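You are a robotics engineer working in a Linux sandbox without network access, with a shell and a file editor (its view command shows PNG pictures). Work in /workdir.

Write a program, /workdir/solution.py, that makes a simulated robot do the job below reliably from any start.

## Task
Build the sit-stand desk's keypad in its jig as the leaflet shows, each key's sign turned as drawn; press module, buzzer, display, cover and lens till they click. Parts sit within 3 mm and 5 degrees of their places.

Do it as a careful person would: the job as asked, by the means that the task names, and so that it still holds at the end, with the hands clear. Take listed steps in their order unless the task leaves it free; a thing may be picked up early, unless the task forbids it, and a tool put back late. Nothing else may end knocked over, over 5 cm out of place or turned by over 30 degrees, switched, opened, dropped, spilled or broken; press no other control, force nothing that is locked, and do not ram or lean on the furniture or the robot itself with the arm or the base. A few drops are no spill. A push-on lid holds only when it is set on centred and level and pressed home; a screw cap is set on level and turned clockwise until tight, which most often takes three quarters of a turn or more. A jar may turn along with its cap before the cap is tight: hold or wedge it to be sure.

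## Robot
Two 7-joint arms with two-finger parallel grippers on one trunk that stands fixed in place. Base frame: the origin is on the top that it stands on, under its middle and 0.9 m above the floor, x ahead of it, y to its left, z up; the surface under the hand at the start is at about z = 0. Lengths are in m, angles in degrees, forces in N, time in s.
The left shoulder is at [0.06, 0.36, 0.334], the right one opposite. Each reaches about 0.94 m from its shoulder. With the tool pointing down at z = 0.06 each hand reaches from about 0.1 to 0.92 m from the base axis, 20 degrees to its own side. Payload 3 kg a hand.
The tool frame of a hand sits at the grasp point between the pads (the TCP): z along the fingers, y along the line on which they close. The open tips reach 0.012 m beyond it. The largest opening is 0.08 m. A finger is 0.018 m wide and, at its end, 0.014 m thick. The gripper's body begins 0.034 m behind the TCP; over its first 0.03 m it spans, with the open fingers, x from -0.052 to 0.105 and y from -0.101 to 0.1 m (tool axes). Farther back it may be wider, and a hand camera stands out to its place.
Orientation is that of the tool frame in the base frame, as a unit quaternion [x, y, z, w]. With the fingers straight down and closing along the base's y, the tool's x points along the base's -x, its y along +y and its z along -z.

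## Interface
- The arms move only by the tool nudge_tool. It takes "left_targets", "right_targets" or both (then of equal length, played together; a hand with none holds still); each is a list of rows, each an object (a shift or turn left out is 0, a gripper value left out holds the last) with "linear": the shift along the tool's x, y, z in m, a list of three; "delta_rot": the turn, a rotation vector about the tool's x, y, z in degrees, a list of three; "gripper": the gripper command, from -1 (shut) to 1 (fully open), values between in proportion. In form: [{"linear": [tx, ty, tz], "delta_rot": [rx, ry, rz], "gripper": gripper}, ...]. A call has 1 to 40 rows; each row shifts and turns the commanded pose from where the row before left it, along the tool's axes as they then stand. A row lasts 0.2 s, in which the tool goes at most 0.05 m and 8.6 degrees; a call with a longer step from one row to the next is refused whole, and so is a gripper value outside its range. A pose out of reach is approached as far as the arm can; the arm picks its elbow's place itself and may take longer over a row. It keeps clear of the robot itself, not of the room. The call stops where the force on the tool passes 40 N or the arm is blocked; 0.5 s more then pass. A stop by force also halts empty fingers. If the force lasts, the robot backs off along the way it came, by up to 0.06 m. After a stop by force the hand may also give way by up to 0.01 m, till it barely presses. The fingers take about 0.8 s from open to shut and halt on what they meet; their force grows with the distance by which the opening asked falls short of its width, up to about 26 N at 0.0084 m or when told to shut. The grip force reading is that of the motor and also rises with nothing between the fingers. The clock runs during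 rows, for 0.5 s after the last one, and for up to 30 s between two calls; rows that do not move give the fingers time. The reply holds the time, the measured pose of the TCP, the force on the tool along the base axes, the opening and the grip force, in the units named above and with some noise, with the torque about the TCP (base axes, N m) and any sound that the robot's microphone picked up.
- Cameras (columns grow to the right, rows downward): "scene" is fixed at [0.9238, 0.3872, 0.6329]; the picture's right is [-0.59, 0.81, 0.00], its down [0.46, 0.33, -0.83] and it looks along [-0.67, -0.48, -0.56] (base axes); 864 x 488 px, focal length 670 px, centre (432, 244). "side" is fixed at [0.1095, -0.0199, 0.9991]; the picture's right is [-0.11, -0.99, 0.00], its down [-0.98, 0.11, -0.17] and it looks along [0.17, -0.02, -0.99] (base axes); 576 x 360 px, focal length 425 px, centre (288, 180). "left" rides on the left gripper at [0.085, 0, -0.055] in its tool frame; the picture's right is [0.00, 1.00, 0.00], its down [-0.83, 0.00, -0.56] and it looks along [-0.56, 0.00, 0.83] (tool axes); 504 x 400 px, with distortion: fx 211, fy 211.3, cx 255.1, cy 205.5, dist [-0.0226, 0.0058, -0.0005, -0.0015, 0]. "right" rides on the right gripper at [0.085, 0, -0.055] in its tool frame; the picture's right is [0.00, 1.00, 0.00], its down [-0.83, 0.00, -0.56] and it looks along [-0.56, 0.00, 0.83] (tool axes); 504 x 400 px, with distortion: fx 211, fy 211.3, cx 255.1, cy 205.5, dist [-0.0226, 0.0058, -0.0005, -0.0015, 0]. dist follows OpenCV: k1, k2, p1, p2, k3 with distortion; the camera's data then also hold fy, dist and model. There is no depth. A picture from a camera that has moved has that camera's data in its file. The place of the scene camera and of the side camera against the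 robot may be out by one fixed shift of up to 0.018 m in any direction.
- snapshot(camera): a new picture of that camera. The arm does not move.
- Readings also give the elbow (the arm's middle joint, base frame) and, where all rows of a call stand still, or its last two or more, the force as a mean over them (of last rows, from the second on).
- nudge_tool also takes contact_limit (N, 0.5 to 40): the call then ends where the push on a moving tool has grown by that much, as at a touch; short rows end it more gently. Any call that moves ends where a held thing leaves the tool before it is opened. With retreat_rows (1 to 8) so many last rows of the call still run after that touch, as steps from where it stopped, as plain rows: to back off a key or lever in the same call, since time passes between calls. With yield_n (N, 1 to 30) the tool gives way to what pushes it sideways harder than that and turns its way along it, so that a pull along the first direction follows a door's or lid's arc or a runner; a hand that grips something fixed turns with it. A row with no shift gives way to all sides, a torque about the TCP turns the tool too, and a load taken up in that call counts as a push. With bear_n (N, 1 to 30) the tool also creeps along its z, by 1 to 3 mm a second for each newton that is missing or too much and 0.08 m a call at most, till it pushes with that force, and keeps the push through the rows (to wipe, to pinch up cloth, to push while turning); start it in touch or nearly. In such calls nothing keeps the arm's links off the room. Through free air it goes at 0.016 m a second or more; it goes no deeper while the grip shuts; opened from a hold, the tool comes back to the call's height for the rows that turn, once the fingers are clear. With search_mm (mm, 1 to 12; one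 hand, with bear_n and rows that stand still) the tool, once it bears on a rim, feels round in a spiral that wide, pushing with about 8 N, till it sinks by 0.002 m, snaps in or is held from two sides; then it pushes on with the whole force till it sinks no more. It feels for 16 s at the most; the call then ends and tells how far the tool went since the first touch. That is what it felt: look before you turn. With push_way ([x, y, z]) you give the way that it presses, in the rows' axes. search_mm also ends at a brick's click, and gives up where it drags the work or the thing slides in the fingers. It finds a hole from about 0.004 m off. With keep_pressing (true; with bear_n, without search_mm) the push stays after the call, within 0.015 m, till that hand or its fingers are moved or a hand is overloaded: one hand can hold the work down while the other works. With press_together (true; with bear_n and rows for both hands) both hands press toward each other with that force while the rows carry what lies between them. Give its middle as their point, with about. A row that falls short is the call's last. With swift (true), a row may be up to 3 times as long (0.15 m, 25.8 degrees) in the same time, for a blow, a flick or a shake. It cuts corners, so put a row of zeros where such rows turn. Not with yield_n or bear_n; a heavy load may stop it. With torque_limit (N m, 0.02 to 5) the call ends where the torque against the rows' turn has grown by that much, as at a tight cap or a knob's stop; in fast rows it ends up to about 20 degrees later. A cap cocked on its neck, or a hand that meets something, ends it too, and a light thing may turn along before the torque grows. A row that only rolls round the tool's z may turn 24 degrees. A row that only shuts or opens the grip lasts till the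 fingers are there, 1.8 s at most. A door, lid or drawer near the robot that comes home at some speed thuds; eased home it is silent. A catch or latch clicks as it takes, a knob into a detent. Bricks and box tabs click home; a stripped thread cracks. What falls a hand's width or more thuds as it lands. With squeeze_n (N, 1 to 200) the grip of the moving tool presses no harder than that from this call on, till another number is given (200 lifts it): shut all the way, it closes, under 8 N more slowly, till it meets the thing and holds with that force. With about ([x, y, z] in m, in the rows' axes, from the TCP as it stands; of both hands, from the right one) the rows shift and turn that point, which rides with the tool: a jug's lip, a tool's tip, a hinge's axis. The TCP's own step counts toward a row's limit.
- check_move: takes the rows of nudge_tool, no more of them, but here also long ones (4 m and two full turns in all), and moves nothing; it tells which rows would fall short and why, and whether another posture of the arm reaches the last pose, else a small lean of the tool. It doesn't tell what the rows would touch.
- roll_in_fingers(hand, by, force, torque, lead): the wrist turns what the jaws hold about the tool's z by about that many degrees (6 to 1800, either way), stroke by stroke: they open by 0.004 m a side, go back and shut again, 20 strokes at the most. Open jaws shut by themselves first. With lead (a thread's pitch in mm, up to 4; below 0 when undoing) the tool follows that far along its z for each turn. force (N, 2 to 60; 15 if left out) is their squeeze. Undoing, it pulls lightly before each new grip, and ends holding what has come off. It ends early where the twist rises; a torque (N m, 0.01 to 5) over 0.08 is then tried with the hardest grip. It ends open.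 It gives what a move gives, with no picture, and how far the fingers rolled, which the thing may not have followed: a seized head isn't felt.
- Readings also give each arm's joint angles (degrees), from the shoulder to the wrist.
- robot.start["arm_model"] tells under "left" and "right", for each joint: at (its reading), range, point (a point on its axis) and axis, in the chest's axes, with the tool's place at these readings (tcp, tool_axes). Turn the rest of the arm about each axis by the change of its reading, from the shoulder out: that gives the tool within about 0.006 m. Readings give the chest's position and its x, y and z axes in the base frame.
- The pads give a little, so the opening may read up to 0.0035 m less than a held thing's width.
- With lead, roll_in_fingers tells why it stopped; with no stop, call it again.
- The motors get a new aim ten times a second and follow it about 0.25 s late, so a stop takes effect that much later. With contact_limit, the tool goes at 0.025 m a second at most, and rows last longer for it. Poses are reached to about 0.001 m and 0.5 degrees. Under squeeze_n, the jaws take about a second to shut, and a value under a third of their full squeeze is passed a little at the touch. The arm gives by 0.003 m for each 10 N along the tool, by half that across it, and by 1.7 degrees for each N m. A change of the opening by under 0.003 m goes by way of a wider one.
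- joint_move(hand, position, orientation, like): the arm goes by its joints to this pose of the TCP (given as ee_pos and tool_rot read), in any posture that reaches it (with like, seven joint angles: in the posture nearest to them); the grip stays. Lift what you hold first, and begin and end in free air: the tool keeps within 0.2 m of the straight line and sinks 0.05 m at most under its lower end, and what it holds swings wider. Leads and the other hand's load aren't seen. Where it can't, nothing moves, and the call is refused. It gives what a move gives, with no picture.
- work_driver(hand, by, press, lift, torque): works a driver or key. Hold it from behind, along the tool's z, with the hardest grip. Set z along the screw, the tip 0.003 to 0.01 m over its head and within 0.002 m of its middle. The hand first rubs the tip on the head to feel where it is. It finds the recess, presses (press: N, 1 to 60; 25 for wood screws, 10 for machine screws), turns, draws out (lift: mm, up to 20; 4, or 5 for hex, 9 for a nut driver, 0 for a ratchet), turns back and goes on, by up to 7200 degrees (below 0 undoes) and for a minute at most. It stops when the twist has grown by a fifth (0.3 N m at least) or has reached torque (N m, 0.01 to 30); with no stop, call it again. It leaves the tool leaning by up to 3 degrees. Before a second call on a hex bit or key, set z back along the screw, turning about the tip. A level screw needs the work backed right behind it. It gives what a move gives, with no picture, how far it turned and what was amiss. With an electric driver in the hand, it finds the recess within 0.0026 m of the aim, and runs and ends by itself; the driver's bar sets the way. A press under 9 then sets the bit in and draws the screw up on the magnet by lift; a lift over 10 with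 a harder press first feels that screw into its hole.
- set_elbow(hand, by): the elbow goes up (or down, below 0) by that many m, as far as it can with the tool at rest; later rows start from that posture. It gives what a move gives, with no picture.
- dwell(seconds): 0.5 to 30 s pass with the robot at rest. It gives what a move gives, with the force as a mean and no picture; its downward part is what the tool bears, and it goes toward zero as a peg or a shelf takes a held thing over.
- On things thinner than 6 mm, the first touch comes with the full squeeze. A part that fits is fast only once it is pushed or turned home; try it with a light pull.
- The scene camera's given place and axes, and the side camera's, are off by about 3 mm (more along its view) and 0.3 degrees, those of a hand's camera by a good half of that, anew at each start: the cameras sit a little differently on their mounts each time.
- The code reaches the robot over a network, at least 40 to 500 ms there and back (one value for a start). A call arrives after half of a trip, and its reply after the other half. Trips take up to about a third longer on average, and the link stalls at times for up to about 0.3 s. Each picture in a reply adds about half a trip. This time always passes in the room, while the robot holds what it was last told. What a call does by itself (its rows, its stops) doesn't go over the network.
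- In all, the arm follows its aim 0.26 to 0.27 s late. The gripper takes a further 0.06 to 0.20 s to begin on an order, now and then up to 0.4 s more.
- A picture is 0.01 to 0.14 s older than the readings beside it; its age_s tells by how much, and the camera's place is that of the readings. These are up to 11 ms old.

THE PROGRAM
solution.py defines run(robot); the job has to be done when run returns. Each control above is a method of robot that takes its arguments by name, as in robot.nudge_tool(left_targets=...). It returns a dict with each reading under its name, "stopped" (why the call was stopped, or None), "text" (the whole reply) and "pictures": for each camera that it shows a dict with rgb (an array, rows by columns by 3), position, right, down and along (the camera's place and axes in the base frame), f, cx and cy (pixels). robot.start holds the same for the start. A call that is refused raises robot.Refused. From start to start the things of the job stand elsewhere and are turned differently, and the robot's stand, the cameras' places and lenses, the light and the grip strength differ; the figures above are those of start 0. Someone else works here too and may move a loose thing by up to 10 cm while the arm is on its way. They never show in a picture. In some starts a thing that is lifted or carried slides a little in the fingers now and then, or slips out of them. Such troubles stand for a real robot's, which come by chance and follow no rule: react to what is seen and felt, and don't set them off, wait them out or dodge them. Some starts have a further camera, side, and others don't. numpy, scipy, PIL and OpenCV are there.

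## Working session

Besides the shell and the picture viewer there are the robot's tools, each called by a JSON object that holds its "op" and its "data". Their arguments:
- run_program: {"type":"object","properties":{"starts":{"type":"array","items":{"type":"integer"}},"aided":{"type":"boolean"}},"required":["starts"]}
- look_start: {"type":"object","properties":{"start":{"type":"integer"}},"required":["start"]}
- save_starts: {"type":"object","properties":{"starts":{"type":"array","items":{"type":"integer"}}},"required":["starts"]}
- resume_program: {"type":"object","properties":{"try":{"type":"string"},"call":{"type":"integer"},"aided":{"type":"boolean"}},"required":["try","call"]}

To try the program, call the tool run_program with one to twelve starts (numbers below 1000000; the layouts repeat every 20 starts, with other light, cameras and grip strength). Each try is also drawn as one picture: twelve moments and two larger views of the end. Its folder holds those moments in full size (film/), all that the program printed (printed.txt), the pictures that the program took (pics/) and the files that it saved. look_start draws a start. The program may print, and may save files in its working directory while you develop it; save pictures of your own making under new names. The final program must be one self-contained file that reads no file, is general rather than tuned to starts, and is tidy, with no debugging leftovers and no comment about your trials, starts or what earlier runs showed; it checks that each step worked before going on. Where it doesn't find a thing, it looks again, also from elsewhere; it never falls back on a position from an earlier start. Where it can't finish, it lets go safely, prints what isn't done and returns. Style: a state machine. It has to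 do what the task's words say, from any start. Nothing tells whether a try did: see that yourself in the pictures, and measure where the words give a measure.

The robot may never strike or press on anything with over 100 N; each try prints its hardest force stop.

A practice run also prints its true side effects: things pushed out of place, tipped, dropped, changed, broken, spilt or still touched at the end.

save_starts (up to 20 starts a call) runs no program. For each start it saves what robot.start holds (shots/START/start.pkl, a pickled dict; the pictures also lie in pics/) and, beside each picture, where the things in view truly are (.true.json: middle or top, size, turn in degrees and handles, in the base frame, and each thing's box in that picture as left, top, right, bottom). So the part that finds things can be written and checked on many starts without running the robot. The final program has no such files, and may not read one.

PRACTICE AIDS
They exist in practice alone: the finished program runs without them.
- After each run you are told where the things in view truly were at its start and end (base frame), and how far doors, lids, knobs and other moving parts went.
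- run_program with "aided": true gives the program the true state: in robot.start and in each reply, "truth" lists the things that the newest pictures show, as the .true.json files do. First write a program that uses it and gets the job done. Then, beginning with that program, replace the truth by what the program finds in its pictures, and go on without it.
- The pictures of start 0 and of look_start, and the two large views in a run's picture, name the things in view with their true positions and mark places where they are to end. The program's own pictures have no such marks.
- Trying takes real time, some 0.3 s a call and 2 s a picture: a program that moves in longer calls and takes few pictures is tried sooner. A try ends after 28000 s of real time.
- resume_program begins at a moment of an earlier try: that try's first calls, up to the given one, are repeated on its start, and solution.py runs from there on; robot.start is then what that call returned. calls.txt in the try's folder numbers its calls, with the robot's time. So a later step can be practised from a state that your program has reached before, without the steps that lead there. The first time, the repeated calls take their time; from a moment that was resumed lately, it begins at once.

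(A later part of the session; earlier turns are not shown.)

```bash
cd /workdir; cat src/e_bench.py src/f_arm.py
```

```text
# ---------------------------------------------------------------- the work place

TABLE = Block.of((-1000, 2000), (-2000, 2000), (-1000, TABLE_TOP / MM))
MAST = [Block.of((-30, 70), (-50, 50), (0, 50), round=True), Block.of((-5, 45), (-25, 25), (0, 900), round=True),
        Block.of((0, 90), (-27, 27), (100, 130))]
SURROUNDINGS = [Block.of((-1000, 2000), (side * 610, side * 2000), (0, 100)) for side in (-1, 1)]
HAND = [Block.of((-24, 24), (-102, 102), (-50, -34)), Block.of((-33, 33), (-102, 102), (-110, -50)),
        Block.of((-52, -28), (-18, 18), (-82, -46)), Block.of((30, 112), (-26, 26), (-100, -46)),
        Block.of((-55, 55), (-55, 55), (-260, -100), round=True)]
KEEP_OFF = [97] * 6 + [92, 89, 101, 84, 100]        # mm between a base's axis and each block of fingers and hand
SEARCH_ORDER = [(BOARD, COVER, FRAME), (LENS, DISPLAY, SIT, STAND, DOME), (MODULE, ARROW), (BUZZER,)]
FOUND = 0.47        # the least score at which a thing counts as seen


@cache
def finger_skin(opening_mm):
    return np.concatenate([block.skin(2.5 * MM) for block in finger_blocks(opening_mm * MM)])


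@cache
def hand_skin(opening_mm):
    """Points over the fingers and, with a margin, over the rest of the hand."""
    return np.concatenate([finger_skin(opening_mm)] + [block.at(np.eye(4), 1.5 * MM).skin(9 * MM) for block in HAND])


@cache
def keep_offs(opening_mm):
    """Points over the hand, and how far each of them stays from the axis of an arm's base."""
    skins = [block.skin(15 * MM) for block in finger_blocks(opening_mm * MM) + HAND]
    return np.concatenate(skins), np.repeat(KEEP_OFF, [len(skin) for skin in skins]) * MM


def hand_points(opening, held=None, grip=None):
    points = hand_skin(round(opening / MM))
    return points if held is None else np.r_[points, apply(grip, held.kind.shape.skin)]


def clearance(points, blocks, enough):
    """The least distance between points and blocks, as far as it is less than enough."""
    points = points[np.argsort(points[:, 2])]
    for block in blocks:
        low, high = block.bounds
        near = points[:np.searchsorted(points[:, 2], high[2] + enough)]
        near = near[((near > low - enough) & (near < high + enough)).all(1)]
        if len(near):
            enough = min(enough, block.distance(near).min())
    return enough


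def is_clear(points, blocks, margin):
    return clearance(points, blocks, margin) >= margin


class Bench:
    """What is known of the work place."""

    def __init__(self):
        self.mat = self.leaflet = self.jig = None
        self.risers = []
        self.loose = []
        self.built = {}         # for each step that is done, its part
        self.mistaken = []      # things that a closer look did not bear out

    def assembly(self):
        return [] if self.jig is None else [Thing(JIG, self.jig), *self.built.values()]

    def place_of(self, step):
        """Where a step's part belongs, going by the part that guides it."""
        keypad = self.jig
        for other, thing in self.built.items():
            if thing.kind is step.guide:
                keypad = thing.pose @ inverse(other.pose)
        return flat_pose([*keypad[:2, 3], BOARD_SEAT], yaw_of(keypad)) @ step.pose

    def line_up(self, guide, views, blocks):
        """Measures a guide anew, since the keypad has some play in its jig."""
        for thing in self.built.values():
            if thing.kind is guide:
                others = [block for other in self.built.values() if other is not thing for block in other.blocks(MM)]
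                fit = fit_shape(guide.shape, thing.pose, views, (1, 1, 0.05, 0.02, 0.02, 0.3), (3, 2, 1.5), blocks + others)
                if fit.count > 40 and fit.score > 0.55:
                    thing.pose = fit.pose

    def measure_placed(self, step, views):
        """The part of a step as it lies at its place."""
        kind, shape = step.kind, step.kind.shape
        self.line_up(step.guide, views, shape.blocks_at(self.place_of(step), 2 * MM))
        place = self.place_of(step)
        blocks = [block for other, thing in self.built.items()
                  if other is not step and thing.kind not in (BOARD, COVER) for block in thing.blocks()]

        def fit_from(start):
            return fit_shape(shape, slide(shape, start, views, 2 * MM, blocks).pose, views,
                             (1, 1, 1, 3, 3, 2), (3, 2, 1.5), blocks)

        fit = max((fit_from(shifted(place, rise * MM * Z)) for rise in (0, 2, 4, 6)),
                  key=lambda fit: fit.score - 10 * abs(fit.pose[2, 3] - place[2, 3]))
        turned = [fit_from(shape.turned(fit.pose, rotation)) for rotation in lookalikes(kind)[1:] if rotation[2, 2] > 0]
        fit = max([fit] + [other for other in turned if other.score > fit.score + 0.05], key=lambda fit: fit.score)
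        return as_thing(kind, fit, views, blocks, 0.0)

    def record(self, step, pose):
        """Notes a step as done, with its part lying level at its seat."""
        height = self.place_of(step)[2, 3]
        self.built[step] = Thing(step.kind, flat_pose([*pose[:2, 3], height], yaw_of(pose)))

    def offset(self, step, thing):
        """How far a thing is from a step's place: sideways, upward, and its turn or tilt in degrees."""
        pose = inverse(self.place_of(step)) @ thing.pose
        yaw = wrap(yaw_of(pose), step.kind.period) if step.kind.period else 0
        return np.linalg.norm(pose[:2, 3]), pose[2, 3], max(abs(yaw), tilt_of(pose))

    def is_on_place(self, step, thing):
        """Whether a thing lies over a step's place, if not yet home."""
        return np.less(self.offset(step, thing), (2 * MM, 6 * MM, 20)).all()

    def solids(self, but=None):
        """The blocks of the jig and of all parts."""
        return [block for thing in self.assembly() + self.loose if thing is not but for block in thing.blocks()]

    def fixtures(self):
        """The blocks of all that is not to be moved."""
        standing = [block.at(np.eye(4), 3 * MM) for block in [*MAST, *SURROUNDINGS, self.leaflet] if block]
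        built = [block for thing in self.assembly() for block in thing.blocks()]
        return [block for block in [TABLE, self.mat] if block] + self.risers + standing + built

    def obstacles(self, but=None):
        return self.fixtures() + [block for thing in self.loose if thing is not but for block in thing.blocks(MM)]

    def missing(self):
        kinds = [step.kind for step in STEPS if step not in self.built]
        for thing in self.loose:
            if thing.kind in kinds:
                kinds.remove(thing.kind)
        return kinds

    def beyond_mat(self, place):
        """How far a place lies outside the mat's outline, and the direction away from the mat."""
        distances = self.mat.distance(np.r_[place[:2], -1] + MM * np.array([NEITHER, X, Y]))
        return distances[0], unit(np.r_[distances[1:] - distances[0], 0])

    def supports(self, kind, place, but=None):
        """The levels and slopes on which a thing may rest at a place."""
        radius = np.linalg.norm(kind.shape.size[:2]) / 2 + 6 * MM
        slopes = (12, 24) if kind.small else (4, 9)
        beyond, outward = self.beyond_mat(place)
        found = []
        if beyond < radius:
            found += [(MAT_TOP, NEITHER)] + [(MAT_TOP + RISER, NEITHER)] * (kind in RISERS)
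        if beyond > -radius:
            found.append((TABLE_TOP, NEITHER))
        if abs(beyond) < radius:
            found += [(TABLE_TOP, np.cross(Z, outward) * slope) for slope in slopes]
        tops = {round(block.pose[2, 3] + block.half[2], 3) for block in self.solids(but) + self.risers
                if block.distance(np.r_[place[:2], block.pose[2, 3]][None])[0] < 0.6 * radius}
        found += [(top, NEITHER) for top in tops]
        if tops:
            found += [(level, axis * slopes[0] * 1.5) for level in (found[0][0], *sorted(tops)[:2])
                      for axis in (X, Y, -X, -Y)]
        return found

    def restings(self, kind, eye, point, rotation, but=None):
        """The poses in which a thing may rest whose top is seen from an eye toward a point."""
        poses = []
        for level, slope in self.supports(kind, point, but):
            leaning = turn(slope) @ rotation
            top = 2 * apply(kind.shape.resting(point, leaning, level), kind.shape.centre)[2] - level
            place = eye + (point - eye) * (eye[2] - top) / (eye[2] - point[2])
            poses.append(kind.shape.resting(place, leaning, level))
        return poses

    def lookalike_risers(self, kind):
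        """The wooden risers have much the colour and the width of a dome on its side."""
        return [block.at(np.eye(4), 3 * MM) for block in self.risers if kind is DOME]

    def guesses(self, kind, count, views, top, taken):
        taken = taken + self.lookalike_risers(kind)
        sightings = [sighting for rest in rests_of(kind) for sighting in top.candidates(kind, rest, count, taken)]
        return [recognise(kind, self.restings(kind, eye, point, rotation), best_views(point, views))
                for eye, point, rotation in sightings if best_views(point, views)]

    def find_jig(self, views):
        """The jig's rough pose, from single pictures, since the cameras are not yet matched to each other."""
        fits = [fit_shape(JIG.shape, make_pose(point, rotation), [view], (4, 4, 3, 0.5, 0.5, 2), (6, 4, 3, 2, 1.5))
                for _, point, rotation in TopView(views, JIG_TOP).candidates(JIG, np.eye(3), 3, [self.leaflet])
                for view in best_views(point, views)]
        best = max(fits, key=lambda fit: fit.evidence, default=None)
        if best is None or best.score < 0.55:
            return None
        return flat_pose([*best.pose[:2, 3], JIG_TOP], -90 + wrap(yaw_of(best.pose) + 90, 180))

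    def search(self, views, kinds, on_things=False):
        """Looks for one thing for each entry of kinds, and adds those that it finds."""
        top, kinds = TopView(views, 17 * MM), list(kinds)
        for group in SEARCH_ORDER:
            covered = [thing for thing in self.assembly() + self.loose if not on_things or thing.kind.small]
            taken = [self.leaflet] + [block for thing in covered for block in thing.blocks(-2 * MM * on_things)]
            guesses = [guess for kind in group if kind in kinds
                       for guess in self.guesses(kind, kinds.count(kind) + 1 + 2 * kind.small, views, top, taken)]
            for guess in sorted(guesses, key=lambda guess: -guess.score):
                others = [thing for thing in self.assembly() + self.loose if thing.kind is not FRAME or not on_things]
                refuted = any(thing.kind is guess.kind and np.linalg.norm(thing.centre - guess.centre) < 8 * MM
                              for thing in self.mistaken)
                if guess.score > FOUND and guess.kind in kinds and not refuted and not any(map(guess.overlaps, others)):
                    kinds.remove(guess.kind)
                    self.add(guess)

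    def add(self, thing):
        self.loose.append(thing)
        if thing.kind in RISERS and abs(thing.pose[2, 3] - MAT_TOP - RISER) < 2 * MM and tilt_of(thing.pose) < 2:
            if self.beyond_mat(thing.centre)[0] < 0 and np.linalg.norm(thing.centre - self.jig[:3, 3]) > 0.06:
                self.risers += [block.at(thing.pose) for block in RISERS[thing.kind]]

    def measure(self, thing, views):
        """Measures a loose thing anew from close pictures, or forgets it if they do not show it."""
        kind, centre = thing.kind, thing.centre
        blocks = self.solids(but=thing)
        upright = [turn(Z, yaw_of(thing.pose))] if tilt_of(thing.pose) < 45 else []
        starts = [thing.pose] + [kind.shape.resting(centre, rotation, level) for rotation in upright
                                 for level, slope in self.supports(kind, centre, thing) if not slope.any()]
        best = recognise(kind, starts, views, blocks, 4 * MM, thing.tint)
        if best.score < 0.6 or tilt_of(best.pose) > 5:
            top = TopView(views, centre[2] + kind.shape.size[2] / 2, centre, kind.shape.size[0] / 2 + 0.03)
            for rest in rests_of(kind):
                for eye, point, rotation in top.candidates(kind, rest, 1, blocks + self.lookalike_risers(kind)):
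                    guess = recognise(kind, self.restings(kind, eye, point, rotation, thing), views, blocks, 4 * MM)
                    if guess.score > best.score + 0.03:
                        best = guess
        if best.score > FOUND:
            thing.pose, thing.score, thing.tint = best.pose, best.score, best.tint
        else:
            self.forget(thing)

    def forget(self, thing):
        self.loose.remove(thing)
        self.mistaken.append(thing)

    def drop_vanished(self, views):
        """Forgets the loose things that the pictures should show and do not."""
        for thing in list(self.loose):
            near = [view for view in best_views(thing.centre, views) if np.linalg.norm(view.eye - thing.centre) < 0.2]
            if near:
                fit = fit_shape(thing.kind.shape, thing.pose, near, (2, 2, 1, 2, 2, 3), blocks=self.solids(but=thing))
                if fit.count > 30 and fit.score < 0.25:
                    self.forget(thing)


# ---------------------------------------------------------------- arms

DOWN = np.diag([-1.0, 1.0, -1.0])
GIVE = 0.3 * MM         # of the arm, along the tool, for each newton
WRIST_BACK, WRIST_ASIDE = 0.21, 0.088       # where the wrist lies from the TCP
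FOLDED, STRETCHED = 0.215, 0.8              # how near to the shoulder and how far from it the wrist gets
ROOMY = 0.35                                # how far from the base the wrist turns freely
EASY_POSTURE = [0, -10, 0, 140, 0, 50, 0]


class Trouble(Exception):
    """A step did not go as planned; the job takes it up again."""


def tool_pose(position, yaw, pitch=0.0):
    """The tool pointing down; a pitch above zero lifts the camera's side."""
    return make_pose(position, turn(Z, yaw) @ turn(Y, pitch) @ DOWN)


def looking_at(point, yaw, pitch, distance):
    """The tool pose from which the hand's camera looks straight at a point."""
    tool = tool_pose(NEITHER, yaw, pitch)
    return shifted(tool, point - apply(tool @ CAMERA, distance * Z))


def backed_off(tool, distance):
    return shifted(tool, -distance * tool[:3, 2])


class Arm:
    """One arm: keeps track of its commanded pose and turns poses into rows."""

    def __init__(self, robot, side, sounds):
        self.robot, self.side, self.sounds = robot, side, sounds
        self.sign = 1 if side == 'left' else -1
        start = robot.start
        self.shoulder = np.array(start['chest position']) + start['arm_model'][side]['point'][0]
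        self.bases = self.shoulder[:2] * [[1, 1], [1, -1]]
        self.rest = tool_pose((0.3, 0.62 * self.sign, 0.2), 0)
        self.mount = Mount()
        self.read(start)
        self.aim, self.width = self.pose, self.opening

    def read(self, reply):
        self.stopped = reply.get('stopped') or ''
        self.pose = make_pose(reply[self.side + '_ee_pos'],
                              Rotation.from_quat(reply[self.side + '_tool_rot']).as_matrix())
        self.opening = reply[self.side + '_opening']
        self.force = np.array(reply[self.side + '_force'])
        self.joints = reply[self.side + '_joint angles']
        self.sounds += re.findall('snap|click|pop', str(reply.get('heard')))

    @property
    def resting(self):
        return gap_between(self.pose, self.rest)[0] < 0.03

    @property
    def wound_up(self):
        """Whether the upper arm or the forearm is rolled so far round that little is in reach."""
        return max(abs(self.joints[2]), abs(self.joints[4])) > 110

    def wrist(self, pose):
        """A pose as yaw, lean and twist; the yaw is counted the way that the wrist can get there."""
        lean = swing(-Z, pose[:3, 2])
        yaw = yaw_of(make_pose(rotation=turn(-lean) @ pose[:3, :3] @ DOWN))
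        reach = pose[:3, 3] - self.shoulder
        middle = np.degrees(np.arctan2(reach[1], reach[0])) - 45 * self.sign
        return middle + wrap(yaw - middle), lean, abs(wrap(yaw - middle))

    def effort(self, pose):
        """How awkward it is for the arm to work at a pose and to rise from it; beyond 10 it is not worth trying."""
        reach = apply(pose, -WRIST_BACK * Z) - self.shoulder
        risen = reach + Z * np.clip(-reach[2], 0, 0.05)

        def passes(post):
            along = np.clip((post - self.bases[0]) @ reach[:2] / (reach[:2] @ reach[:2]), 0, 1)
            return np.linalg.norm(self.bases[0] + along * reach[:2] - post)

        fold = (risen @ risen + WRIST_ASIDE ** 2 - FOLDED ** 2) / (
            2 * WRIST_ASIDE * np.sqrt(risen @ risen - (risen @ pose[:3, 2]) ** 2 + 1e-9))
        if fold < 0.5 or np.linalg.norm(reach) > STRETCHED or passes(MAST[1].pose[:2, 3]) < 0.1:
            return np.inf
        tightness = (max(0, 1.1 - fold) / 0.18, max(0, 0.195 - passes(self.bases[1])) / 0.018)
        return (np.square(tightness).sum() + (self.wrist(pose)[2] / 150) ** 4
                + ((np.linalg.norm(reach[:2]) - 0.44) / 0.3) ** 2)

    def crowding(self, pose, opening):
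        """A cost like the effort, for a hand that comes near the base of either arm."""
        base = self.bases[np.linalg.norm(self.bases - pose[:2, 3], axis=1).argmin()]
        if np.linalg.norm(pose[:2, 3] - base) > 0.26:
            return 0.0
        points, least = keep_offs(round(opening / MM))
        room = (np.linalg.norm(apply(pose, points)[:, :2] - base, axis=1) - least).min()
        return (max(0, 6 * MM - room) / (3 * MM)) ** 2

    def strain(self, pose, opening):
        return self.effort(pose) + self.crowding(pose, opening)

    def roomy(self, pose):
        """The pose, moved so far from the arm's own base that the hand is free to rise and to turn."""
        away = (apply(pose, -WRIST_BACK * Z) - self.shoulder) * [1, 1, 0]
        return shifted(pose, unit(away) * max(0, ROOMY - np.linalg.norm(away)))

    def course(self, start, goal):
        """Points from start to goal: a straight line, bent where it comes near the arm's own base."""
        points = np.linspace(start, goal, 41) - self.shoulder
        radii = np.hypot(points[:, 0], points[:, 1])
        points[:, :2] *= np.maximum(1, min(ROOMY, radii[0], radii[-1]) / radii)[:, None]
        return points + self.shoulder

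    def path(self, start, goals, step, turn_step=7.5):
        poses = []
        for goal in goals:
            (yaw0, lean0, _), (yaw1, lean1, _) = self.wrist(start), self.wrist(goal)
            distance, angle = gap_between(start, goal)
            if angle < 30 and distance < 0.1:
                yaw1 = yaw0 + wrap(yaw1 - yaw0)
            course = self.course(start[:3, 3], goal[:3, 3])
            length = 40 * np.linalg.norm(np.diff(course, axis=0), axis=1).max()
            sweep = abs(yaw1 - yaw0) + np.linalg.norm(lean1 - lean0)
            count = max(1, int(np.ceil(max(length / step, sweep / turn_step) - 1e-6)))
            for t in np.arange(1, count + 1) / count:
                rotation = turn(lean0 + t * (lean1 - lean0)) @ turn(Z, yaw0 + t * (yaw1 - yaw0)) @ DOWN
                poses.append(make_pose([np.interp(40 * t, np.arange(41), c) for c in course.T], rotation))
            start = goal
        return poses

    @staticmethod
    def rows(start, poses):
        steps = [inverse(a) @ b for a, b in zip([start] + poses, poses)]
        return [{'linear': s[:3, 3].tolist(), 'delta_rot': turn_of(s[:3, :3]).tolist()} for s in steps]

    def send(self, rows, end, **options):
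        """Runs rows that should end at a pose. Tells whether they did."""
        reply = self.robot.nudge_tool(**{self.side + '_targets': rows}, **options)
        self.read(reply)
        distance, angle = gap_between(self.pose, end)
        self.aim = end if not self.stopped and distance < 3 * MM and angle < 1 else self.pose
        return not self.stopped and distance < 12 * MM and angle < 4

    def move(self, *goals, step=0.04, **options):
        poses = self.path(self.aim, goals, step)
        for first in range(0, len(poses), 40):
            piece = poses[first:first + 40]
            if not self.send(self.rows(self.aim, piece), piece[-1], **options):
                return False
        return True

    def can_reach(self, *goals):
        paths = (self.path(self.aim, goals, 0.04 * scale, 7.5 * scale) for scale in (1, 2, 4, 8))
        rows = self.rows(self.aim, next(poses for poses in paths if len(poses) <= 40))
        try:
            reply = self.robot.check_move(**{self.side + '_targets': rows})
        except self.robot.Refused:
            return False
        return 'short' not in reply['text']

    def move_by_joints(self, goal):
        """Goes to a pose in free air, into an easy posture."""
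        orientation = Rotation.from_matrix(goal[:3, :3]).as_quat().tolist()
        try:
            self.read(self.robot.set_elbow(hand=self.side, by=0.3))
            self.read(self.robot.joint_move(hand=self.side, position=goal[:3, 3].tolist(),
                                            orientation=orientation, like=EASY_POSTURE))
        except self.robot.Refused as refusal:
            print(f'The {self.side} arm keeps its posture: {refusal}')
        self.aim = self.pose

    def settle(self, goal, gains=(0.7, 0.45, 0.3)):
        """Brings the tool onto a goal close by. It lands with some scatter, so the corrections fade."""
        for gain in gains:
            miss = goal[:3, 3] - self.pose[:3, 3]
            twist = turn_of(goal[:3, :3] @ self.pose[:3, :3].T)
            self.move(make_pose(self.aim[:3, 3] + gain * miss, turn(gain * twist) @ self.aim[:3, :3]))

    def feel(self, shift, limit=3, step=2 * MM):
        """Shifts the tool slowly. Tells whether it got there without a touch."""
        return self.move(shifted(self.aim, shift), step=step, contact_limit=limit)

    def bear(self, force, shifts=(NEITHER,) * 8, **options):
        """Pushes along the fingers with a force while the tool shifts, then eases off where it has got to."""
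        self.send([{'linear': (shift @ self.aim[:3, :3]).tolist()} for shift in shifts], self.aim,
                  bear_n=force, **options)
        if not self.stopped:
            push = max(0.0, -self.force @ self.pose[:3, 2])
            self.send([{'linear': [0, 0, -GIVE * push]}], self.pose)

    def wiggle(self, centre, radius):
        """Bears lightly on the work and circles round a place, so that a part on a rim drops in."""
        circle = [centre + radius * turn(Z, angle) @ X for angle in range(0, 361, 30)]
        self.bear(3, np.diff([self.pose[:3, 3], *[centre] * 3, *circle, *[centre] * 3], axis=0) * [1, 1, 0])

    def set_width(self, width):
        self.width = float(np.clip(width, 0, FULL_OPENING))
        self.send([{'gripper': 2 * self.width / FULL_OPENING - 1}, {}, {}], self.aim)

    def grip(self):
        """Closes the fingers gently on a thing, and then with the full squeeze."""
        self.send([{'gripper': -1}], self.aim, squeeze_n=6)
        self.send([{'gripper': -1}, {}], self.aim, squeeze_n=200)

    def look(self):
        picture = self.robot.snapshot(camera=self.side)['pictures'][self.side]
        return View(picture, self.pose, self.width, self.mount)
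```

```bash
cd /workdir; cat src/a_geometry.py; cat dev/st.py dev/q2.py dev/x_pull.py dev/summ.py dev/trace.py
```

```text
import itertools
import re
from collections import Counter
from dataclasses import dataclass, field
from enum import Enum, auto
from functools import cache, cached_property

import cv2
import numpy as np
from scipy.optimize import differential_evolution
from scipy.spatial.transform import Rotation

MM = 0.001
X, Y, Z = np.eye(3)


# ---------------------------------------------------------------- geometry

def unit(v):
    return v / (np.linalg.norm(v, axis=-1, keepdims=True) + 1e-12)


def turn(axis, degrees=1.0):
    """Rotation matrix about an axis; with one argument, from a rotation vector in degrees."""
    return Rotation.from_rotvec(np.asarray(axis, float) * degrees, degrees=True).as_matrix()


def turn_of(rotation):
    return Rotation.from_matrix(rotation).as_rotvec(degrees=True)


def wrap(degrees, period=360.0):
    return (degrees + period / 2) % period - period / 2


def angle_between(a, b):
    return float(np.degrees(np.arccos(np.clip(unit(a) @ unit(b), -1, 1))))


def swing(a, b):
    """Rotation vector (degrees) of the shortest turn from direction a to direction b."""
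    return unit(np.cross(a, b)) * angle_between(a, b)


def make_pose(position=(0, 0, 0), rotation=None):
    pose = np.eye(4)
    pose[:3, 3] = position
    if rotation is not None:
        pose[:3, :3] = rotation
    return pose


def flat_pose(position, yaw):
    return make_pose(position, turn(Z, yaw))


def inverse(pose):
    return make_pose(-pose[:3, :3].T @ pose[:3, 3], pose[:3, :3].T)


def apply(pose, points):
    return np.asarray(points) @ pose[:3, :3].T + pose[:3, 3]


def shifted(pose, shift):
    return make_pose(pose[:3, 3] + shift, pose[:3, :3])


def yaw_of(pose):
    return float(np.degrees(np.arctan2(pose[1, 0] - pose[0, 1], pose[0, 0] + pose[1, 1])))


def tilt_of(pose):
    return angle_between(pose[:3, 2], Z)


def gap_between(a, b):
    """Distance and angle between two poses."""
    return (float(np.linalg.norm(a[:3, 3] - b[:3, 3])),
            float(np.linalg.norm(turn_of(a[:3, :3].T @ b[:3, :3]))))


@dataclass
class Block:
    """A solid box, or a cylinder along its z."""
    pose: np.ndarray
    half: np.ndarray
    round: bool = False

    @staticmethod
    def of(x, y, z, round=False):
        """From three (low, high) ranges in mm."""
        ranges = np.sort(np.array([x, y, z], float)) * MM
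        return Block(make_pose(ranges.mean(1)), np.ptp(ranges, axis=1) / 2, round)

    def at(self, pose, grow=0.0):
        return Block(pose @ self.pose, self.half + grow, self.round)

    @cached_property
    def bounds(self):
        reach = np.abs(self.pose[:3, :3]) @ self.half
        return self.pose[:3, 3] - reach, self.pose[:3, 3] + reach

    def distance(self, points):
        """Distance from the surface, below zero inside."""
        local = np.abs(apply(inverse(self.pose), points))
        beyond = local - self.half
        if self.round:
            beyond = np.c_[np.hypot(local[:, 0], local[:, 1]) - self.half[0], beyond[:, 2]]
        return np.linalg.norm(np.maximum(beyond, 0), axis=1) + np.minimum(beyond.max(1), 0)

    def hides(self, points, eye):
        """Which of the points the block hides from the eye."""
        to_local = inverse(self.pose)
        start = apply(to_local, points)
        way = apply(to_local, eye) - start + 1e-12
        a, b = (-self.half - start) / way, (self.half - start) / way
        enter, leave = np.minimum(a, b).max(1), np.maximum(a, b).min(1)
        if self.round:
            length = (way[:, :2] ** 2).sum(1)
            nearest = -(start[:, :2] * way[:, :2]).sum(1) / length
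            miss = ((start[:, :2] + nearest[:, None] * way[:, :2]) ** 2).sum(1)
            chord = np.sqrt(np.maximum(self.half[0] ** 2 - miss, 0) / length)
            enter, leave = np.maximum(enter, nearest - chord), np.minimum(leave, nearest + chord)
        return np.maximum(enter, 0) < np.minimum(leave, 1)

    def skin(self, spacing):
        """Points spread over the surface."""
        ticks = [np.linspace(-1, 1, 2 * int(np.ceil(h / spacing)) + 1) for h in self.half]
        grid = np.stack(np.meshgrid(*ticks), -1).reshape(-1, 3)
        grid = grid[(np.abs(grid) > 1 - 1e-9).any(1)]
        if self.round:
            grid[:, :2] = unit(grid[:, :2]) * np.abs(grid[:, :2]).max(1, keepdims=True)
        return apply(self.pose, grid * self.half)
# bench from a run's states.pkl
exec(open('/workdir/dev/lib.py').read())
from calls import load
ALL={s.kind.name:s.kind for s in STEPS}
def states(d):
    f=open(d+'/states.pkl','rb'); out=[]
    while True:
        try: out.append(pickle.load(f))
        except EOFError: return out
def rundir(a): return _g.glob('/workdir/runs/'+a.replace(':','_start'))[0]
class Rb: start=pickle.load(open('/workdir/shots/0/start.pkl','rb'))
def bench_at(d,n):
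    s=[s for s in states(d) if s[0]<=n][-1]; b=Bench()
    b.loose=[Thing(ALL[k],p,sc) for k,p,sc in s[2]]
    b.built={STEPS[i]:Thing(STEPS[i].kind,p) for i,p in s[3].items()}; b.jig=s[4]
    b.mat,b.leaflet,*b.risers=[Block(v['pose'],v['half'],v['round']) for v in s[5]]
    arms=[Arm(Rb,'right',[]),Arm(Rb,'left',[])]
    for a,(e,o,w) in zip(arms,s[6]): a.pose=a.aim=a.rest; a.mount.error=e; a.mount.offsets=[o]*99; a.mount.white=w
    return b,arms
def view_at(c,i,arms):
    n,kw,r=c[i]; side=kw['camera']; j=max(k for k in range(i) if side+'_ee_pos' in c[k][2] and c[k][0]!='check_move')
    return View(r['pictures'][side],tool_of(c[j][2],side),c[j][2][side+'_opening'],arms[side=='left'].mount)
def why(b,pts,but=None):
    names={id(TABLE):'table',id(b.mat):'mat'}
    for i,bl in enumerate(b.obstacles(but)):
        d=bl.distance(pts)
        if d.min()<0.0004: print('    hits',names.get(id(bl),i),np.round(bl.pose[:3,3]*1e3),np.round(bl.half*1e3),'by %.1f'%(d.min()*1e3),'at',np.round(pts[d.argmin()]*1e3))
# plans offline: python3 dev/q2.py 020:37,172,module[,index]
exec(open('/workdir/dev/st.py').read())
def desc(p):
    g=grip_of(p.thing,p.grasp); a=p.arm
    c=apply(inverse(p.grasp)@p.thing.pose,p.thing.kind.body.pose[:3,3])*1e3
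    yaw,lean,_=a.wrist(p.grasp); pitch=lean@turn(Z,yaw)@Y
    return '%s %s%s %s c%.1f r%.1f e%.1f cr%.1f yaw%.0f p%.0f o%.0f at%s bite%.1f lay%s'%(a.side[0],p.thing.kind.name[:8],np.round(p.thing.centre[:2]*1e3),'direct' if p.seat is not None else 'bar' if p.bar else 'shift',p.cost,p.risk,a.effort(p.grasp),a.crowding(p.grasp,p.opening),yaw,pitch,p.opening*1e3,np.round(c,1),bite_in(p.thing.kind,g)*1e3,np.round(best_pitch(g)))
if __name__=='__main__':
  for arg in sys.argv[1:]:
    a,n,name,*idx=arg.split(','); b,arms=bench_at(rundir(a),int(n)); pl=Planner(b,arms)
    things=[t for t in b.loose if name in t.kind.name]
    if idx: things=[things[int(i)] for i in idx]
    step=next(s for s in STEPS if s.kind is things[0].kind and s not in b.built)
    print(arg,[np.round(t.centre*1e3) for t in things]); t=time.time(); k=0
    for i,P in enumerate(pl.plans(step,things)):
        L=list(itertools.islice(P,2))
        for p in L: print('   ',i,'%.0fs'%(time.time()-t),desc(p))
        if L and L[0].seat is None:
            p=L[0]; t1=time.time(); b.loose.remove(p.thing); g=grip_of(p.thing,p.grasp); T=next(pl.layings(p.arm,p.thing,g,width_in(p.thing.kind,g)),None); b.loose.append(p.thing)
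            print('        laying',T is not None and pp(T@make_pose(rotation=DOWN)),'%.1fs'%(time.time()-t1))
        k+=bool(L)
        if k>=2 or L and i==0: break
    print('    total %.0fs'%(time.time()-t))


# ================= development only: short job and pull tests on the lens
STEPS[:] = [s for s in STEPS if s.kind in (BOARD, DISPLAY, FRAME, COVER, LENS)]
COVERS.clear()
_leave = Job.leave
def _test(job):
    step = STEPS[-1]
    if step in job.bench.built:
        job.step = step; arm = job.arm; grip = job.tool_goal(); grip = shifted(grip, 1.0*MM*Z)
        place = job.bench.place_of(step)
        def say(tag): _print(tag, 'z %.1f' % (arm.pose[2,3]*1e3), arm.force, 'o%.1f' % (arm.opening*1e3), job.sounds)
        def pull():
            job.sounds.clear()
            job.travel(shifted(grip, 0.03*Z)); arm.set_width(0.036)
            arm.move(shifted(grip, 0.006*Z), step=0.01); arm.settle(shifted(grip, 0.006*Z))
            arm.feel(-0.008*Z); arm.grip(); say('gripped')
            for i in range(6):
                arm.move(shifted(arm.aim, 0.0008*Z), step=0.01); arm.send([{}]*2, arm.aim); say(' pull')
                if job.sounds: break
            arm.feel(-0.008*Z, limit=1.5); arm.set_width(0.036); say('released'); arm.move(shifted(grip, 0.03*Z), step=0.01)
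        def press(forces):
            job.sounds.clear(); arm.set_width(0.0)
            top = make_pose(apply(place, (0, 0, step.kind.shape.size[2] + TIP + 0.01)), grip[:3, :3])
            arm.move(top, step=0.01); arm.feel(-0.014*Z); say('touched')
            for f in forces:
                arm.bear(f); say(' bear %d' % f)
                if 'pop' in job.sounds: break
            arm.move(shifted(grip, 0.03*Z), step=0.01)
        pull(); press([5, 7, 9, 12, 15]); pull(); press([])
    return _leave(job)
Job.leave = _test
# compact summary of runs: per step time, states, prints
import sys,re,glob
from collections import Counter
for d in [d for a in sys.argv[1:] for d in sorted(glob.glob(f'/workdir/runs/{a}*'))]:
    L=open(d+'/log.txt').read().split('\n'); print('==',d.split('/')[-1],L[-2] if len(L)>1 else '')
    cur=None; out=[]
    for i,l in enumerate(L):
        m=re.match(r'([A-Z_]+) #(\d+) t=([\d.]+) cpu=\d+ (\w+) ?(.*)',l)
        if m:
            if m[1]=='NEXT_STEP' or cur is None:
                if cur: cur['t1']=float(m[3])
                cur=dict(t0=float(m[3]),t1=None,c=Counter(),name='survey',p=[],line=i+1,w=0,chk=0,placed=''); out.append(cur)
            elif m[5]: cur['name']=m[5]+'/'+m[4][0]
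            cur['c'][m[1]]+=1; cur['t1']=float(m[3])
        elif cur:
            if l.startswith('PRINT'): cur['p'].append(f'L{i+1}:'+l[6:].split(': ',1)[-1][:48])
            elif l.startswith('   bear None 3'): cur['w']+=1
            elif l.startswith('   unwound'): cur['p'].append('unw')
            elif 'search_mm' in l: cur['w']+=10
            elif ' check]' in l: cur['chk']+=1
            elif l.startswith('Traceback'): cur['p'].append('CRASH '+' | '.join(x.strip() for x in L[i:] if x.strip())[-420:])
    s=[]
    for c in out:
        x={k:v for k,v in c['c'].items() if k in('SEARCH','LAY_DOWN','PRESS','RECOVER') or k in('INSPECT','INSERT','CARRY','SURVEY') and v>1}
        txt='%s %.0f'%(c['name'].replace('key ','').replace('circuit ','').replace('radio ','').replace(' key',''),c['t1']-c['t0'])+(' w%d'%c['w'] if c['w'] else '')+(' c%d'%c['chk'] if c['chk']>5 else '')
        if x or c['p']: txt+=' [L%d '%c['line']+' '.join(f'{k[:5]}{v}' for k,v in x.items())+(' '+'; '.join(c['p'][:5]) if c['p'] else '')+']'
        s.append(txt)
    print('  '+', '.join(s))


# ================= development only: logs the states
def pp(P): return ' '.join('%.2f'%v for v in np.r_[P[:3,3]*1e3,turn_of(P[:3,:3]@turn(Z,-yaw_of(P)))[:2],yaw_of(P)])
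def _wrap(cls,name,after=None,before=None):
    f=getattr(cls,name)
    def g(*a,**k):
        b=before(*a,**k) if before else None
        r=f(*a,**k)
        if after: after(r,b,*a,**k)
        return r
    setattr(cls,name,g)
def _state_before(name):
    def f(job):
        globals()['JOB']=job
        log(f'{name} #{REC._n} t={REC.clock} cpu={_time.process_time():.0f} {job.arm.side} {job.step.kind.name if job.step else ""}')
        if name in('CHOOSE_GRASP','NEXT_STEP'):
            _pickle.dump((REC._n,name,[(t.kind.name,t.pose,t.score) for t in job.bench.loose],{STEPS.index(s):t.pose for s,t in job.bench.built.items()},job.bench.jig,[vars(b) for b in (job.bench.mat,job.bench.leaflet,*job.bench.risers)],[(a.mount.error,np.median(a.mount.offsets,axis=0),a.mount.white) for a in job.arms]),_STATES); _STATES.flush()
    return f
_STATES=open('states.pkl','wb')
for _s in State:
    if _s is not State.END: _wrap(Job,_s.name.lower(),before=_state_before(_s.name))
_wrap(Job,'choose_grasp',after=lambda r,b,j: r in(State.PICK,State.INSPECT) and log('   plan',j.plan.arm.side,j.plan.thing.kind.name,'direct' if j.plan.seat is not None else 'shift','cost %.1f'%j.plan.cost,'open %.0f'%(j.plan.opening*1e3),'grasp',pp(j.plan.grasp@make_pose(rotation=DOWN))))
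_wrap(Job,'calibrate',after=lambda r,b,j: log('   jig',pp(r),j.arm.mount.error*[1e3,1e3,1e3,1,1,1,1e2]))
_wrap(Bench,'add',after=lambda r,b,s,t: log('   found',t.kind.name,pp(t.pose),'%.2f'%t.score))
_wrap(Bench,'measure',before=lambda s,t,v:t.pose,after=lambda r,b,s,t,v: log('   measure',t.kind.name,pp(t.pose),'%.2f'%t.score,'moved %.1f'%(np.linalg.norm(t.pose[:3,3]-b[:3,3])*1e3),len(v)))
_wrap(Bench,'drop_vanished',before=lambda s,v:list(s.loose),after=lambda r,b,s,v:[log('   vanished',t.kind.name,pp(t.pose)) for t in b if t not in s.loose])
_wrap(Bench,'measure_placed',after=lambda r,b,s,st,v: log('   placed',st.kind.name,pp(inverse(s.place_of(st))@r.pose),'%.2f'%r.score,len(v)))
_wrap(Bench,'line_up',after=lambda r,b,s,g,v,bl:[log('   guide',g.name,pp(inverse(s.jig)@t.pose)) for t in s.built.values() if t.kind is g])
def _z(j):
    if j.held and j.plan.seat is not None and _STATE_NOW()=='insert': return pp(inverse(j.bench.place_of(j.step))@j.arm.pose@j.grip@inverse(j.plan.seat)@j.step.pose)
    return pp(j.arm.pose@make_pose(rotation=DOWN))
def _STATE_NOW():
    import sys
    f=sys._getframe()
    while f:
        if f.f_code.co_name=='insert': return 'insert'
        f=f.f_back
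for _n in('feel','bear'):
    _wrap(Arm,_n,after=lambda r,b,a,*x,_n=_n,**k: log('  ',_n,r,x[0] if _n=='bear' else '',k or '',_z(JOB),a.force))
_wrap(Arm,'settle',after=lambda r,b,a,g,**k: log('   settle',np.round((a.pose[:3,3]-g[:3,3])*1e3,1),'%.1f'%gap_between(a.pose,g)[1]))
_wrap(Arm,'grip',after=lambda r,b,a: log('   closed %.1f'%(a.opening*1e3)))
_wrap(Job,'unwind',before=lambda j:(pp(j.arm.pose@make_pose(rotation=DOWN)),np.round(j.arm.joints)),after=lambda r,b,j: log('   unwound',j.arm.side,*b,'->',pp(j.arm.pose@make_pose(rotation=DOWN)),np.round(j.arm.joints)))
_fit=fit_shape
def fit_shape(shape,start,views,freedom,*a,**k):
    r=_fit(shape,start,views,freedom,*a,**k)
    if freedom[1]==0.2: _G.append((r,views[0]))
    return r
_G=[]
def _grip(r,b,j,v):
    if _G:
        for f in (_G[0][0],max((g[0] for g in _G[1:]),key=lambda f:f.score)):
            c=j.held.kind.shape.centre; e=v.tool@j.grip
            log('   inhand',np.round(v.tool[:3,:3].T@(apply(f.pose,c)-apply(e,c))*1e3,1),np.round(v.tool[:3,:3].T@turn_of(f.pose[:3,:3]@e[:3,:3].T),1),'%.2f'%f.score,f.count)
    _G.clear()
_wrap(Job,'measure_held',after=_grip)
_print=print
def print(*a):
    log('PRINT',*a); _print(*[str(x)[:110] for x in a])
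```

```bash
cd /workdir; ls runs/028_start53; grep -n "" runs/028_start53/log.txt | awk -F: '$1>330 && $1<470' | cut -c1-210 | head -150
```

```text
calls.txt
film.png
log.txt
printed.txt
solution.py
states.pkl
```

```bash
cd /workdir; cat dev/recorder.py dev/cl.py dev/ed.py; python3 dev/summ.py 028
```

```text
# ================= development only
import pickle as _pickle, traceback as _tb, time as _time
_LOG = open('log.txt', 'w', buffering=1) if not globals().get('_OFFLINE') else None
def log(*a):
    _print(*[np.round(x, 4).tolist() if isinstance(x, np.ndarray) else (round(float(x), 4) if isinstance(x, float) else x) for x in a], file=_LOG)
class _Rec:
    def __init__(s, robot):
        s._r = robot; s.start = robot.start; s.Refused = robot.Refused; s._n = 0; s.clock = 0
        s._f = open('calls.pkl', 'wb'); _pickle.dump(robot.start, s._f)
    def __getattr__(s, name):
        def call(**kw):
            r = getattr(s._r, name)(**kw); s._n += 1
            _pickle.dump((name, kw, r), s._f); s._f.flush()
            lines = [l for l in r['text'].split('\n') if not l.startswith(('left_', 'right_', 'chest', 'clock', 'taken', 'left joints', 'right joints'))]
            lines = [l for l in lines if 'changed by as much' not in l and not l.startswith('stops so far')]
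            if lines and name != 'snapshot' and not (name == 'check_move' and 'short' not in r['text']):
                log(f'   [{s._n} {name[:5]}]', ' | '.join(lines)[:(130 if name == 'check_move' else 260)])
            s.last = r; s.clock = r.get('clock', s.clock)
            if r.get('truth'): s.truth = r['truth']
            return r
        return call
_run = run
def run(robot):
    rec = _Rec(robot); t0 = _time.time(); c0 = _time.process_time()
    globals()['REC'] = rec
    try:
        _run(rec)
    except Exception:
        log(_tb.format_exc()); _print(_tb.format_exc()[-600:])
    log('real s', round(_time.time() - t0), 'cpu s', round(_time.process_time() - c0), 'calls', rec._n)
# prints calls: python3 dev/cl.py 018:26 213 218
exec(open('/workdir/dev/st.py').read())
c=load(rundir(sys.argv[1]))
for i in range(int(sys.argv[2]),int(sys.argv[3])+1):
    n,kw,r=c[i]; side='left' if 'left_targets' in kw or kw.get('hand')=='left' else 'right'
    if n=='snapshot': print(i,'snap',kw['camera']); continue
    rows=kw.get(side+'_targets',[]); o={k:v for k,v in kw.items() if 'targets' not in k}
    if n=='check_move': print(i,'check',len(rows),r['text'][:150]); continue
    print(i,n[:5],side[0],len(rows),o or '','g%.2f'%rows[0]['gripper'] if rows and 'gripper' in rows[0] else '','t%.1f'%r['clock'],pp(tool_of(r,side)@make_pose(rotation=DOWN)),'F',r[side+'_force'],'M',r[side+'_moment'],'o%.1f'%(r[side+'_opening']*1e3),r[side+'_finger_force'],[round(x) for x in r[side+'_joint angles']],(r.get('stopped') or '')[:50],r.get('heard') or '')
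def sub(path,old,new,count=1):
    s=open(path).read(); assert s.count(old)>=1,(path,old); open(path,'w').write(s.replace(old,new,count))
def between(path,a,b,new):
    s=open(path).read(); i=s.index(a); j=s.index(b,i+1) if b else len(s); open(path,'w').write(s[:i]+new+s[j:])
== 028_start42 real s 1123 cpu s 65 calls 975
  survey 111, board/r 59, module/r 60 c30 [L48 INSPE2 LAY_D1], buzzer/r 30, display/r 31, dome/r 37 w1, dome/l 44, dome/l 78 w1 c12 [L230 INSPE2 LAY_D1], dome/l 146 [L284 INSPE4 LAY_D3 SEARC3], frame/r 66 w1 [L370 INSPE2 SEARC1], arrow/l 53 w1, arrow/l 64 [L442 INSPE2 LAY_D1], sit/l 44 w1, stand/l 40 w1, cover/r 44, lens/r 47 w1 [L567 PRESS1], survey 0 [L598  L600:The keypad is built.]
== 028_start44 real s 1320 cpu s 64 calls 891
  survey 174, board/r 73, module/r 49, buzzer/l 282 w1 [L70 INSPE10 RECOV3 LAY_D2 SEARC2 L79:the fingers met something on the way down; L89:the fingers met something on the way down; unw; L101:the fingers met something on the way down], display/l 52, dome/l 50, dome/r 58, dome/r 52 w1, dome/l 122 w1 [L283 INSPE2 LAY_D1 SEARC1], frame/l 55, arrow/l 51 w1, arrow/l 67 w2, sit/l 53 w1, stand/l 53 w1, cover/l 70, lens/r 69 [L498 PRESS1], survey 0 [L528  L530:The keypad is built.]
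== 028_start45 real s 1116 cpu s 83 calls 825
  survey 149, board/r 66, module/r 159 c8 [L43 INSPE3 LAY_D2 CARRY2 L74:it has slid in the fingers], buzzer/r 36, display/l 52, dome/l 51 [L159  unw], dome/l 39, dome/r 51, dome/l 91 [L233 INSPE2 LAY_D1 RECOV1 SEARC1 L249:stopped in row 13 (left hand): the held thing le], frame/l 44, arrow/l 38, arrow/l 49 w1, sit/l 81 w1 [L360 INSPE2 LAY_D1], stand/l 45 w1, cover/l 46, lens/l 60 w1 [L458 PRESS1], survey 0 [L490  L492:The keypad is built.]
== 028_start50 real s 911 cpu s 209 calls 454
  survey 161, board/r 72, module/r 110 [L48 INSPE2 LAY_D1], buzzer/r 473 c11 [L96 INSPE6 RECOV1 SEARC7 LAY_D1 L108:the fingers did not close on it; L112:there is no way to take it; unw; L138:there is no way to take it; unw]
== 028_start51 real s 1346 cpu s 60 calls 986
  survey 155, board/r 66, module/r 40, buzzer/r 38, display/r 77 [L90 INSPE2 LAY_D1], dome/r 39, dome/r 38, dome/r 39, dome/r 43, frame/r 47, arrow/l 62 w1, arrow/r 92 [L280 INSPE2 LAY_D1], sit/r 370 w1 [L323 INSPE29], stand/l 59 w1, cover/l 70 w12, lens/l 40, survey 0 [L548  L550:The keypad is built.]
== 028_start53 real s 916 cpu s 169 calls 557
  survey 133, board/r 65, module/r 627 c44 [L47 INSPE15 LAY_D12 SEARC1 L90:there is no way to take it; unw; L308:radio module, buzzer, display, key dome, key dom]
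== 028_start54 real s 1248 cpu s 48 calls 785
  survey 167, board/r 70, module/r 45, buzzer/r 44, display/l 118 [L92 INSPE3 LAY_D1 SEARC1], dome/r 56, dome/r 50 w1, dome/r 44, dome/l 118 w1 [L220 INSPE2 LAY_D1 SEARC1], frame/l 56 w1, arrow/l 50 w1, arrow/l 61 w1, sit/l 54 w1, stand/l 50 w1, cover/l 83 w12, lens/l 45, survey 0 [L472  L474:The keypad is built.]
== 028_start56 real s 944 cpu s 50 calls 798
  survey 116, board/r 54, module/r 31, buzzer/r 58 [L72 INSPE2 LAY_D1], display/r 30, dome/r 31, dome/r 37 w1, dome/r 82 w1 [L189 INSPE2 LAY_D1 SEARC1], dome/r 35 c6 [L233 INSPE2], frame/r 41, arrow/l 52 w1, arrow/l 39 w1, sit/l 69 w1 [L352 INSPE2 LAY_D1], stand/l 39 w1, cover/l 48, lens/l 42 [L457 PRESS1], survey 0 [L491  L493:The keypad is built.]
== 028_start57 real s 1247 cpu s 67 calls 948
  survey 259 [L1 SURVE2 RECOV1 L4:the jig cannot be measured], board/l 67, module/l 44, buzzer/l 38, display/r 54, dome/l 56 w1, dome/l 80 [L142 INSPE2 LAY_D1], dome/l 86 [L180 INSPE2 LAY_D1 SEARC1], dome/l 134 [L221 INSPE3 LAY_D2 SEARC2], frame/l 45, arrow/l 49 w1, arrow/l 85 w1 [L338 INSPE2 LAY_D1], sit/l 91 w2 [L378 INSPE2 LAY_D1], stand/l 48 w1, cover/l 48, lens/l 38, survey 0 [L502  L504:The keypad is built.]
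== 028_start58 real s 1005 cpu s 51 calls 804
  survey 132, board/r 60, module/r 65 [L43 INSPE2 LAY_D1], buzzer/r 31, display/r 34 c6, dome/r 36, dome/r 36, dome/l 44, dome/l 147 w1 [L218 INSPE4 SEARC3 LAY_D2], frame/l 44 w1, arrow/l 34, arrow/l 46, sit/l 42 w1, stand/l 34, cover/l 54, lens/r 48 w1, survey 0 [L478  L480:The keypad is built.]
== 028_start67 real s 1022 cpu s 50 calls 775
  survey 146, board/r 65, module/r 36, buzzer/r 37, display/l 49, dome/l 45 w1, dome/r 56 w1, dome/r 37, dome/r 96 [L194 INSPE3 RECOV1 LAY_D1 SEARC1 L205:the fingers met something on the way down], frame/r 43, arrow/l 82 w12 c7, arrow/l 75 w1 [L315 INSPE2 LAY_D1], sit/l 50 w1, stand/l 38, cover/l 45, lens/l 53 [L436 PRESS1], survey 0 [L465  L467:The keypad is built.]
== 028_start76 real s 1053 cpu s 55 calls 819
  survey 117, board/r 62, module/r 36, buzzer/r 66 [L70 INSPE2 LAY_D1], display/r 35, dome/r 34, dome/r 43 w1, dome/r 46 c10 [L184  L210:it found no way there; nothing moved; unw], dome/r 101 [L221 INSPE4 LAY_D1 SEARC1 unw], frame/r 46, arrow/l 57 w1, arrow/l 79 w1 [L330 INSPE2 LAY_D1], sit/l 85 w2 [L372 INSPE2 LAY_D1], stand/l 37, cover/l 56, lens/l 49 [L476 PRESS1], survey 0 [L510  L512:The keypad is built.]
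```

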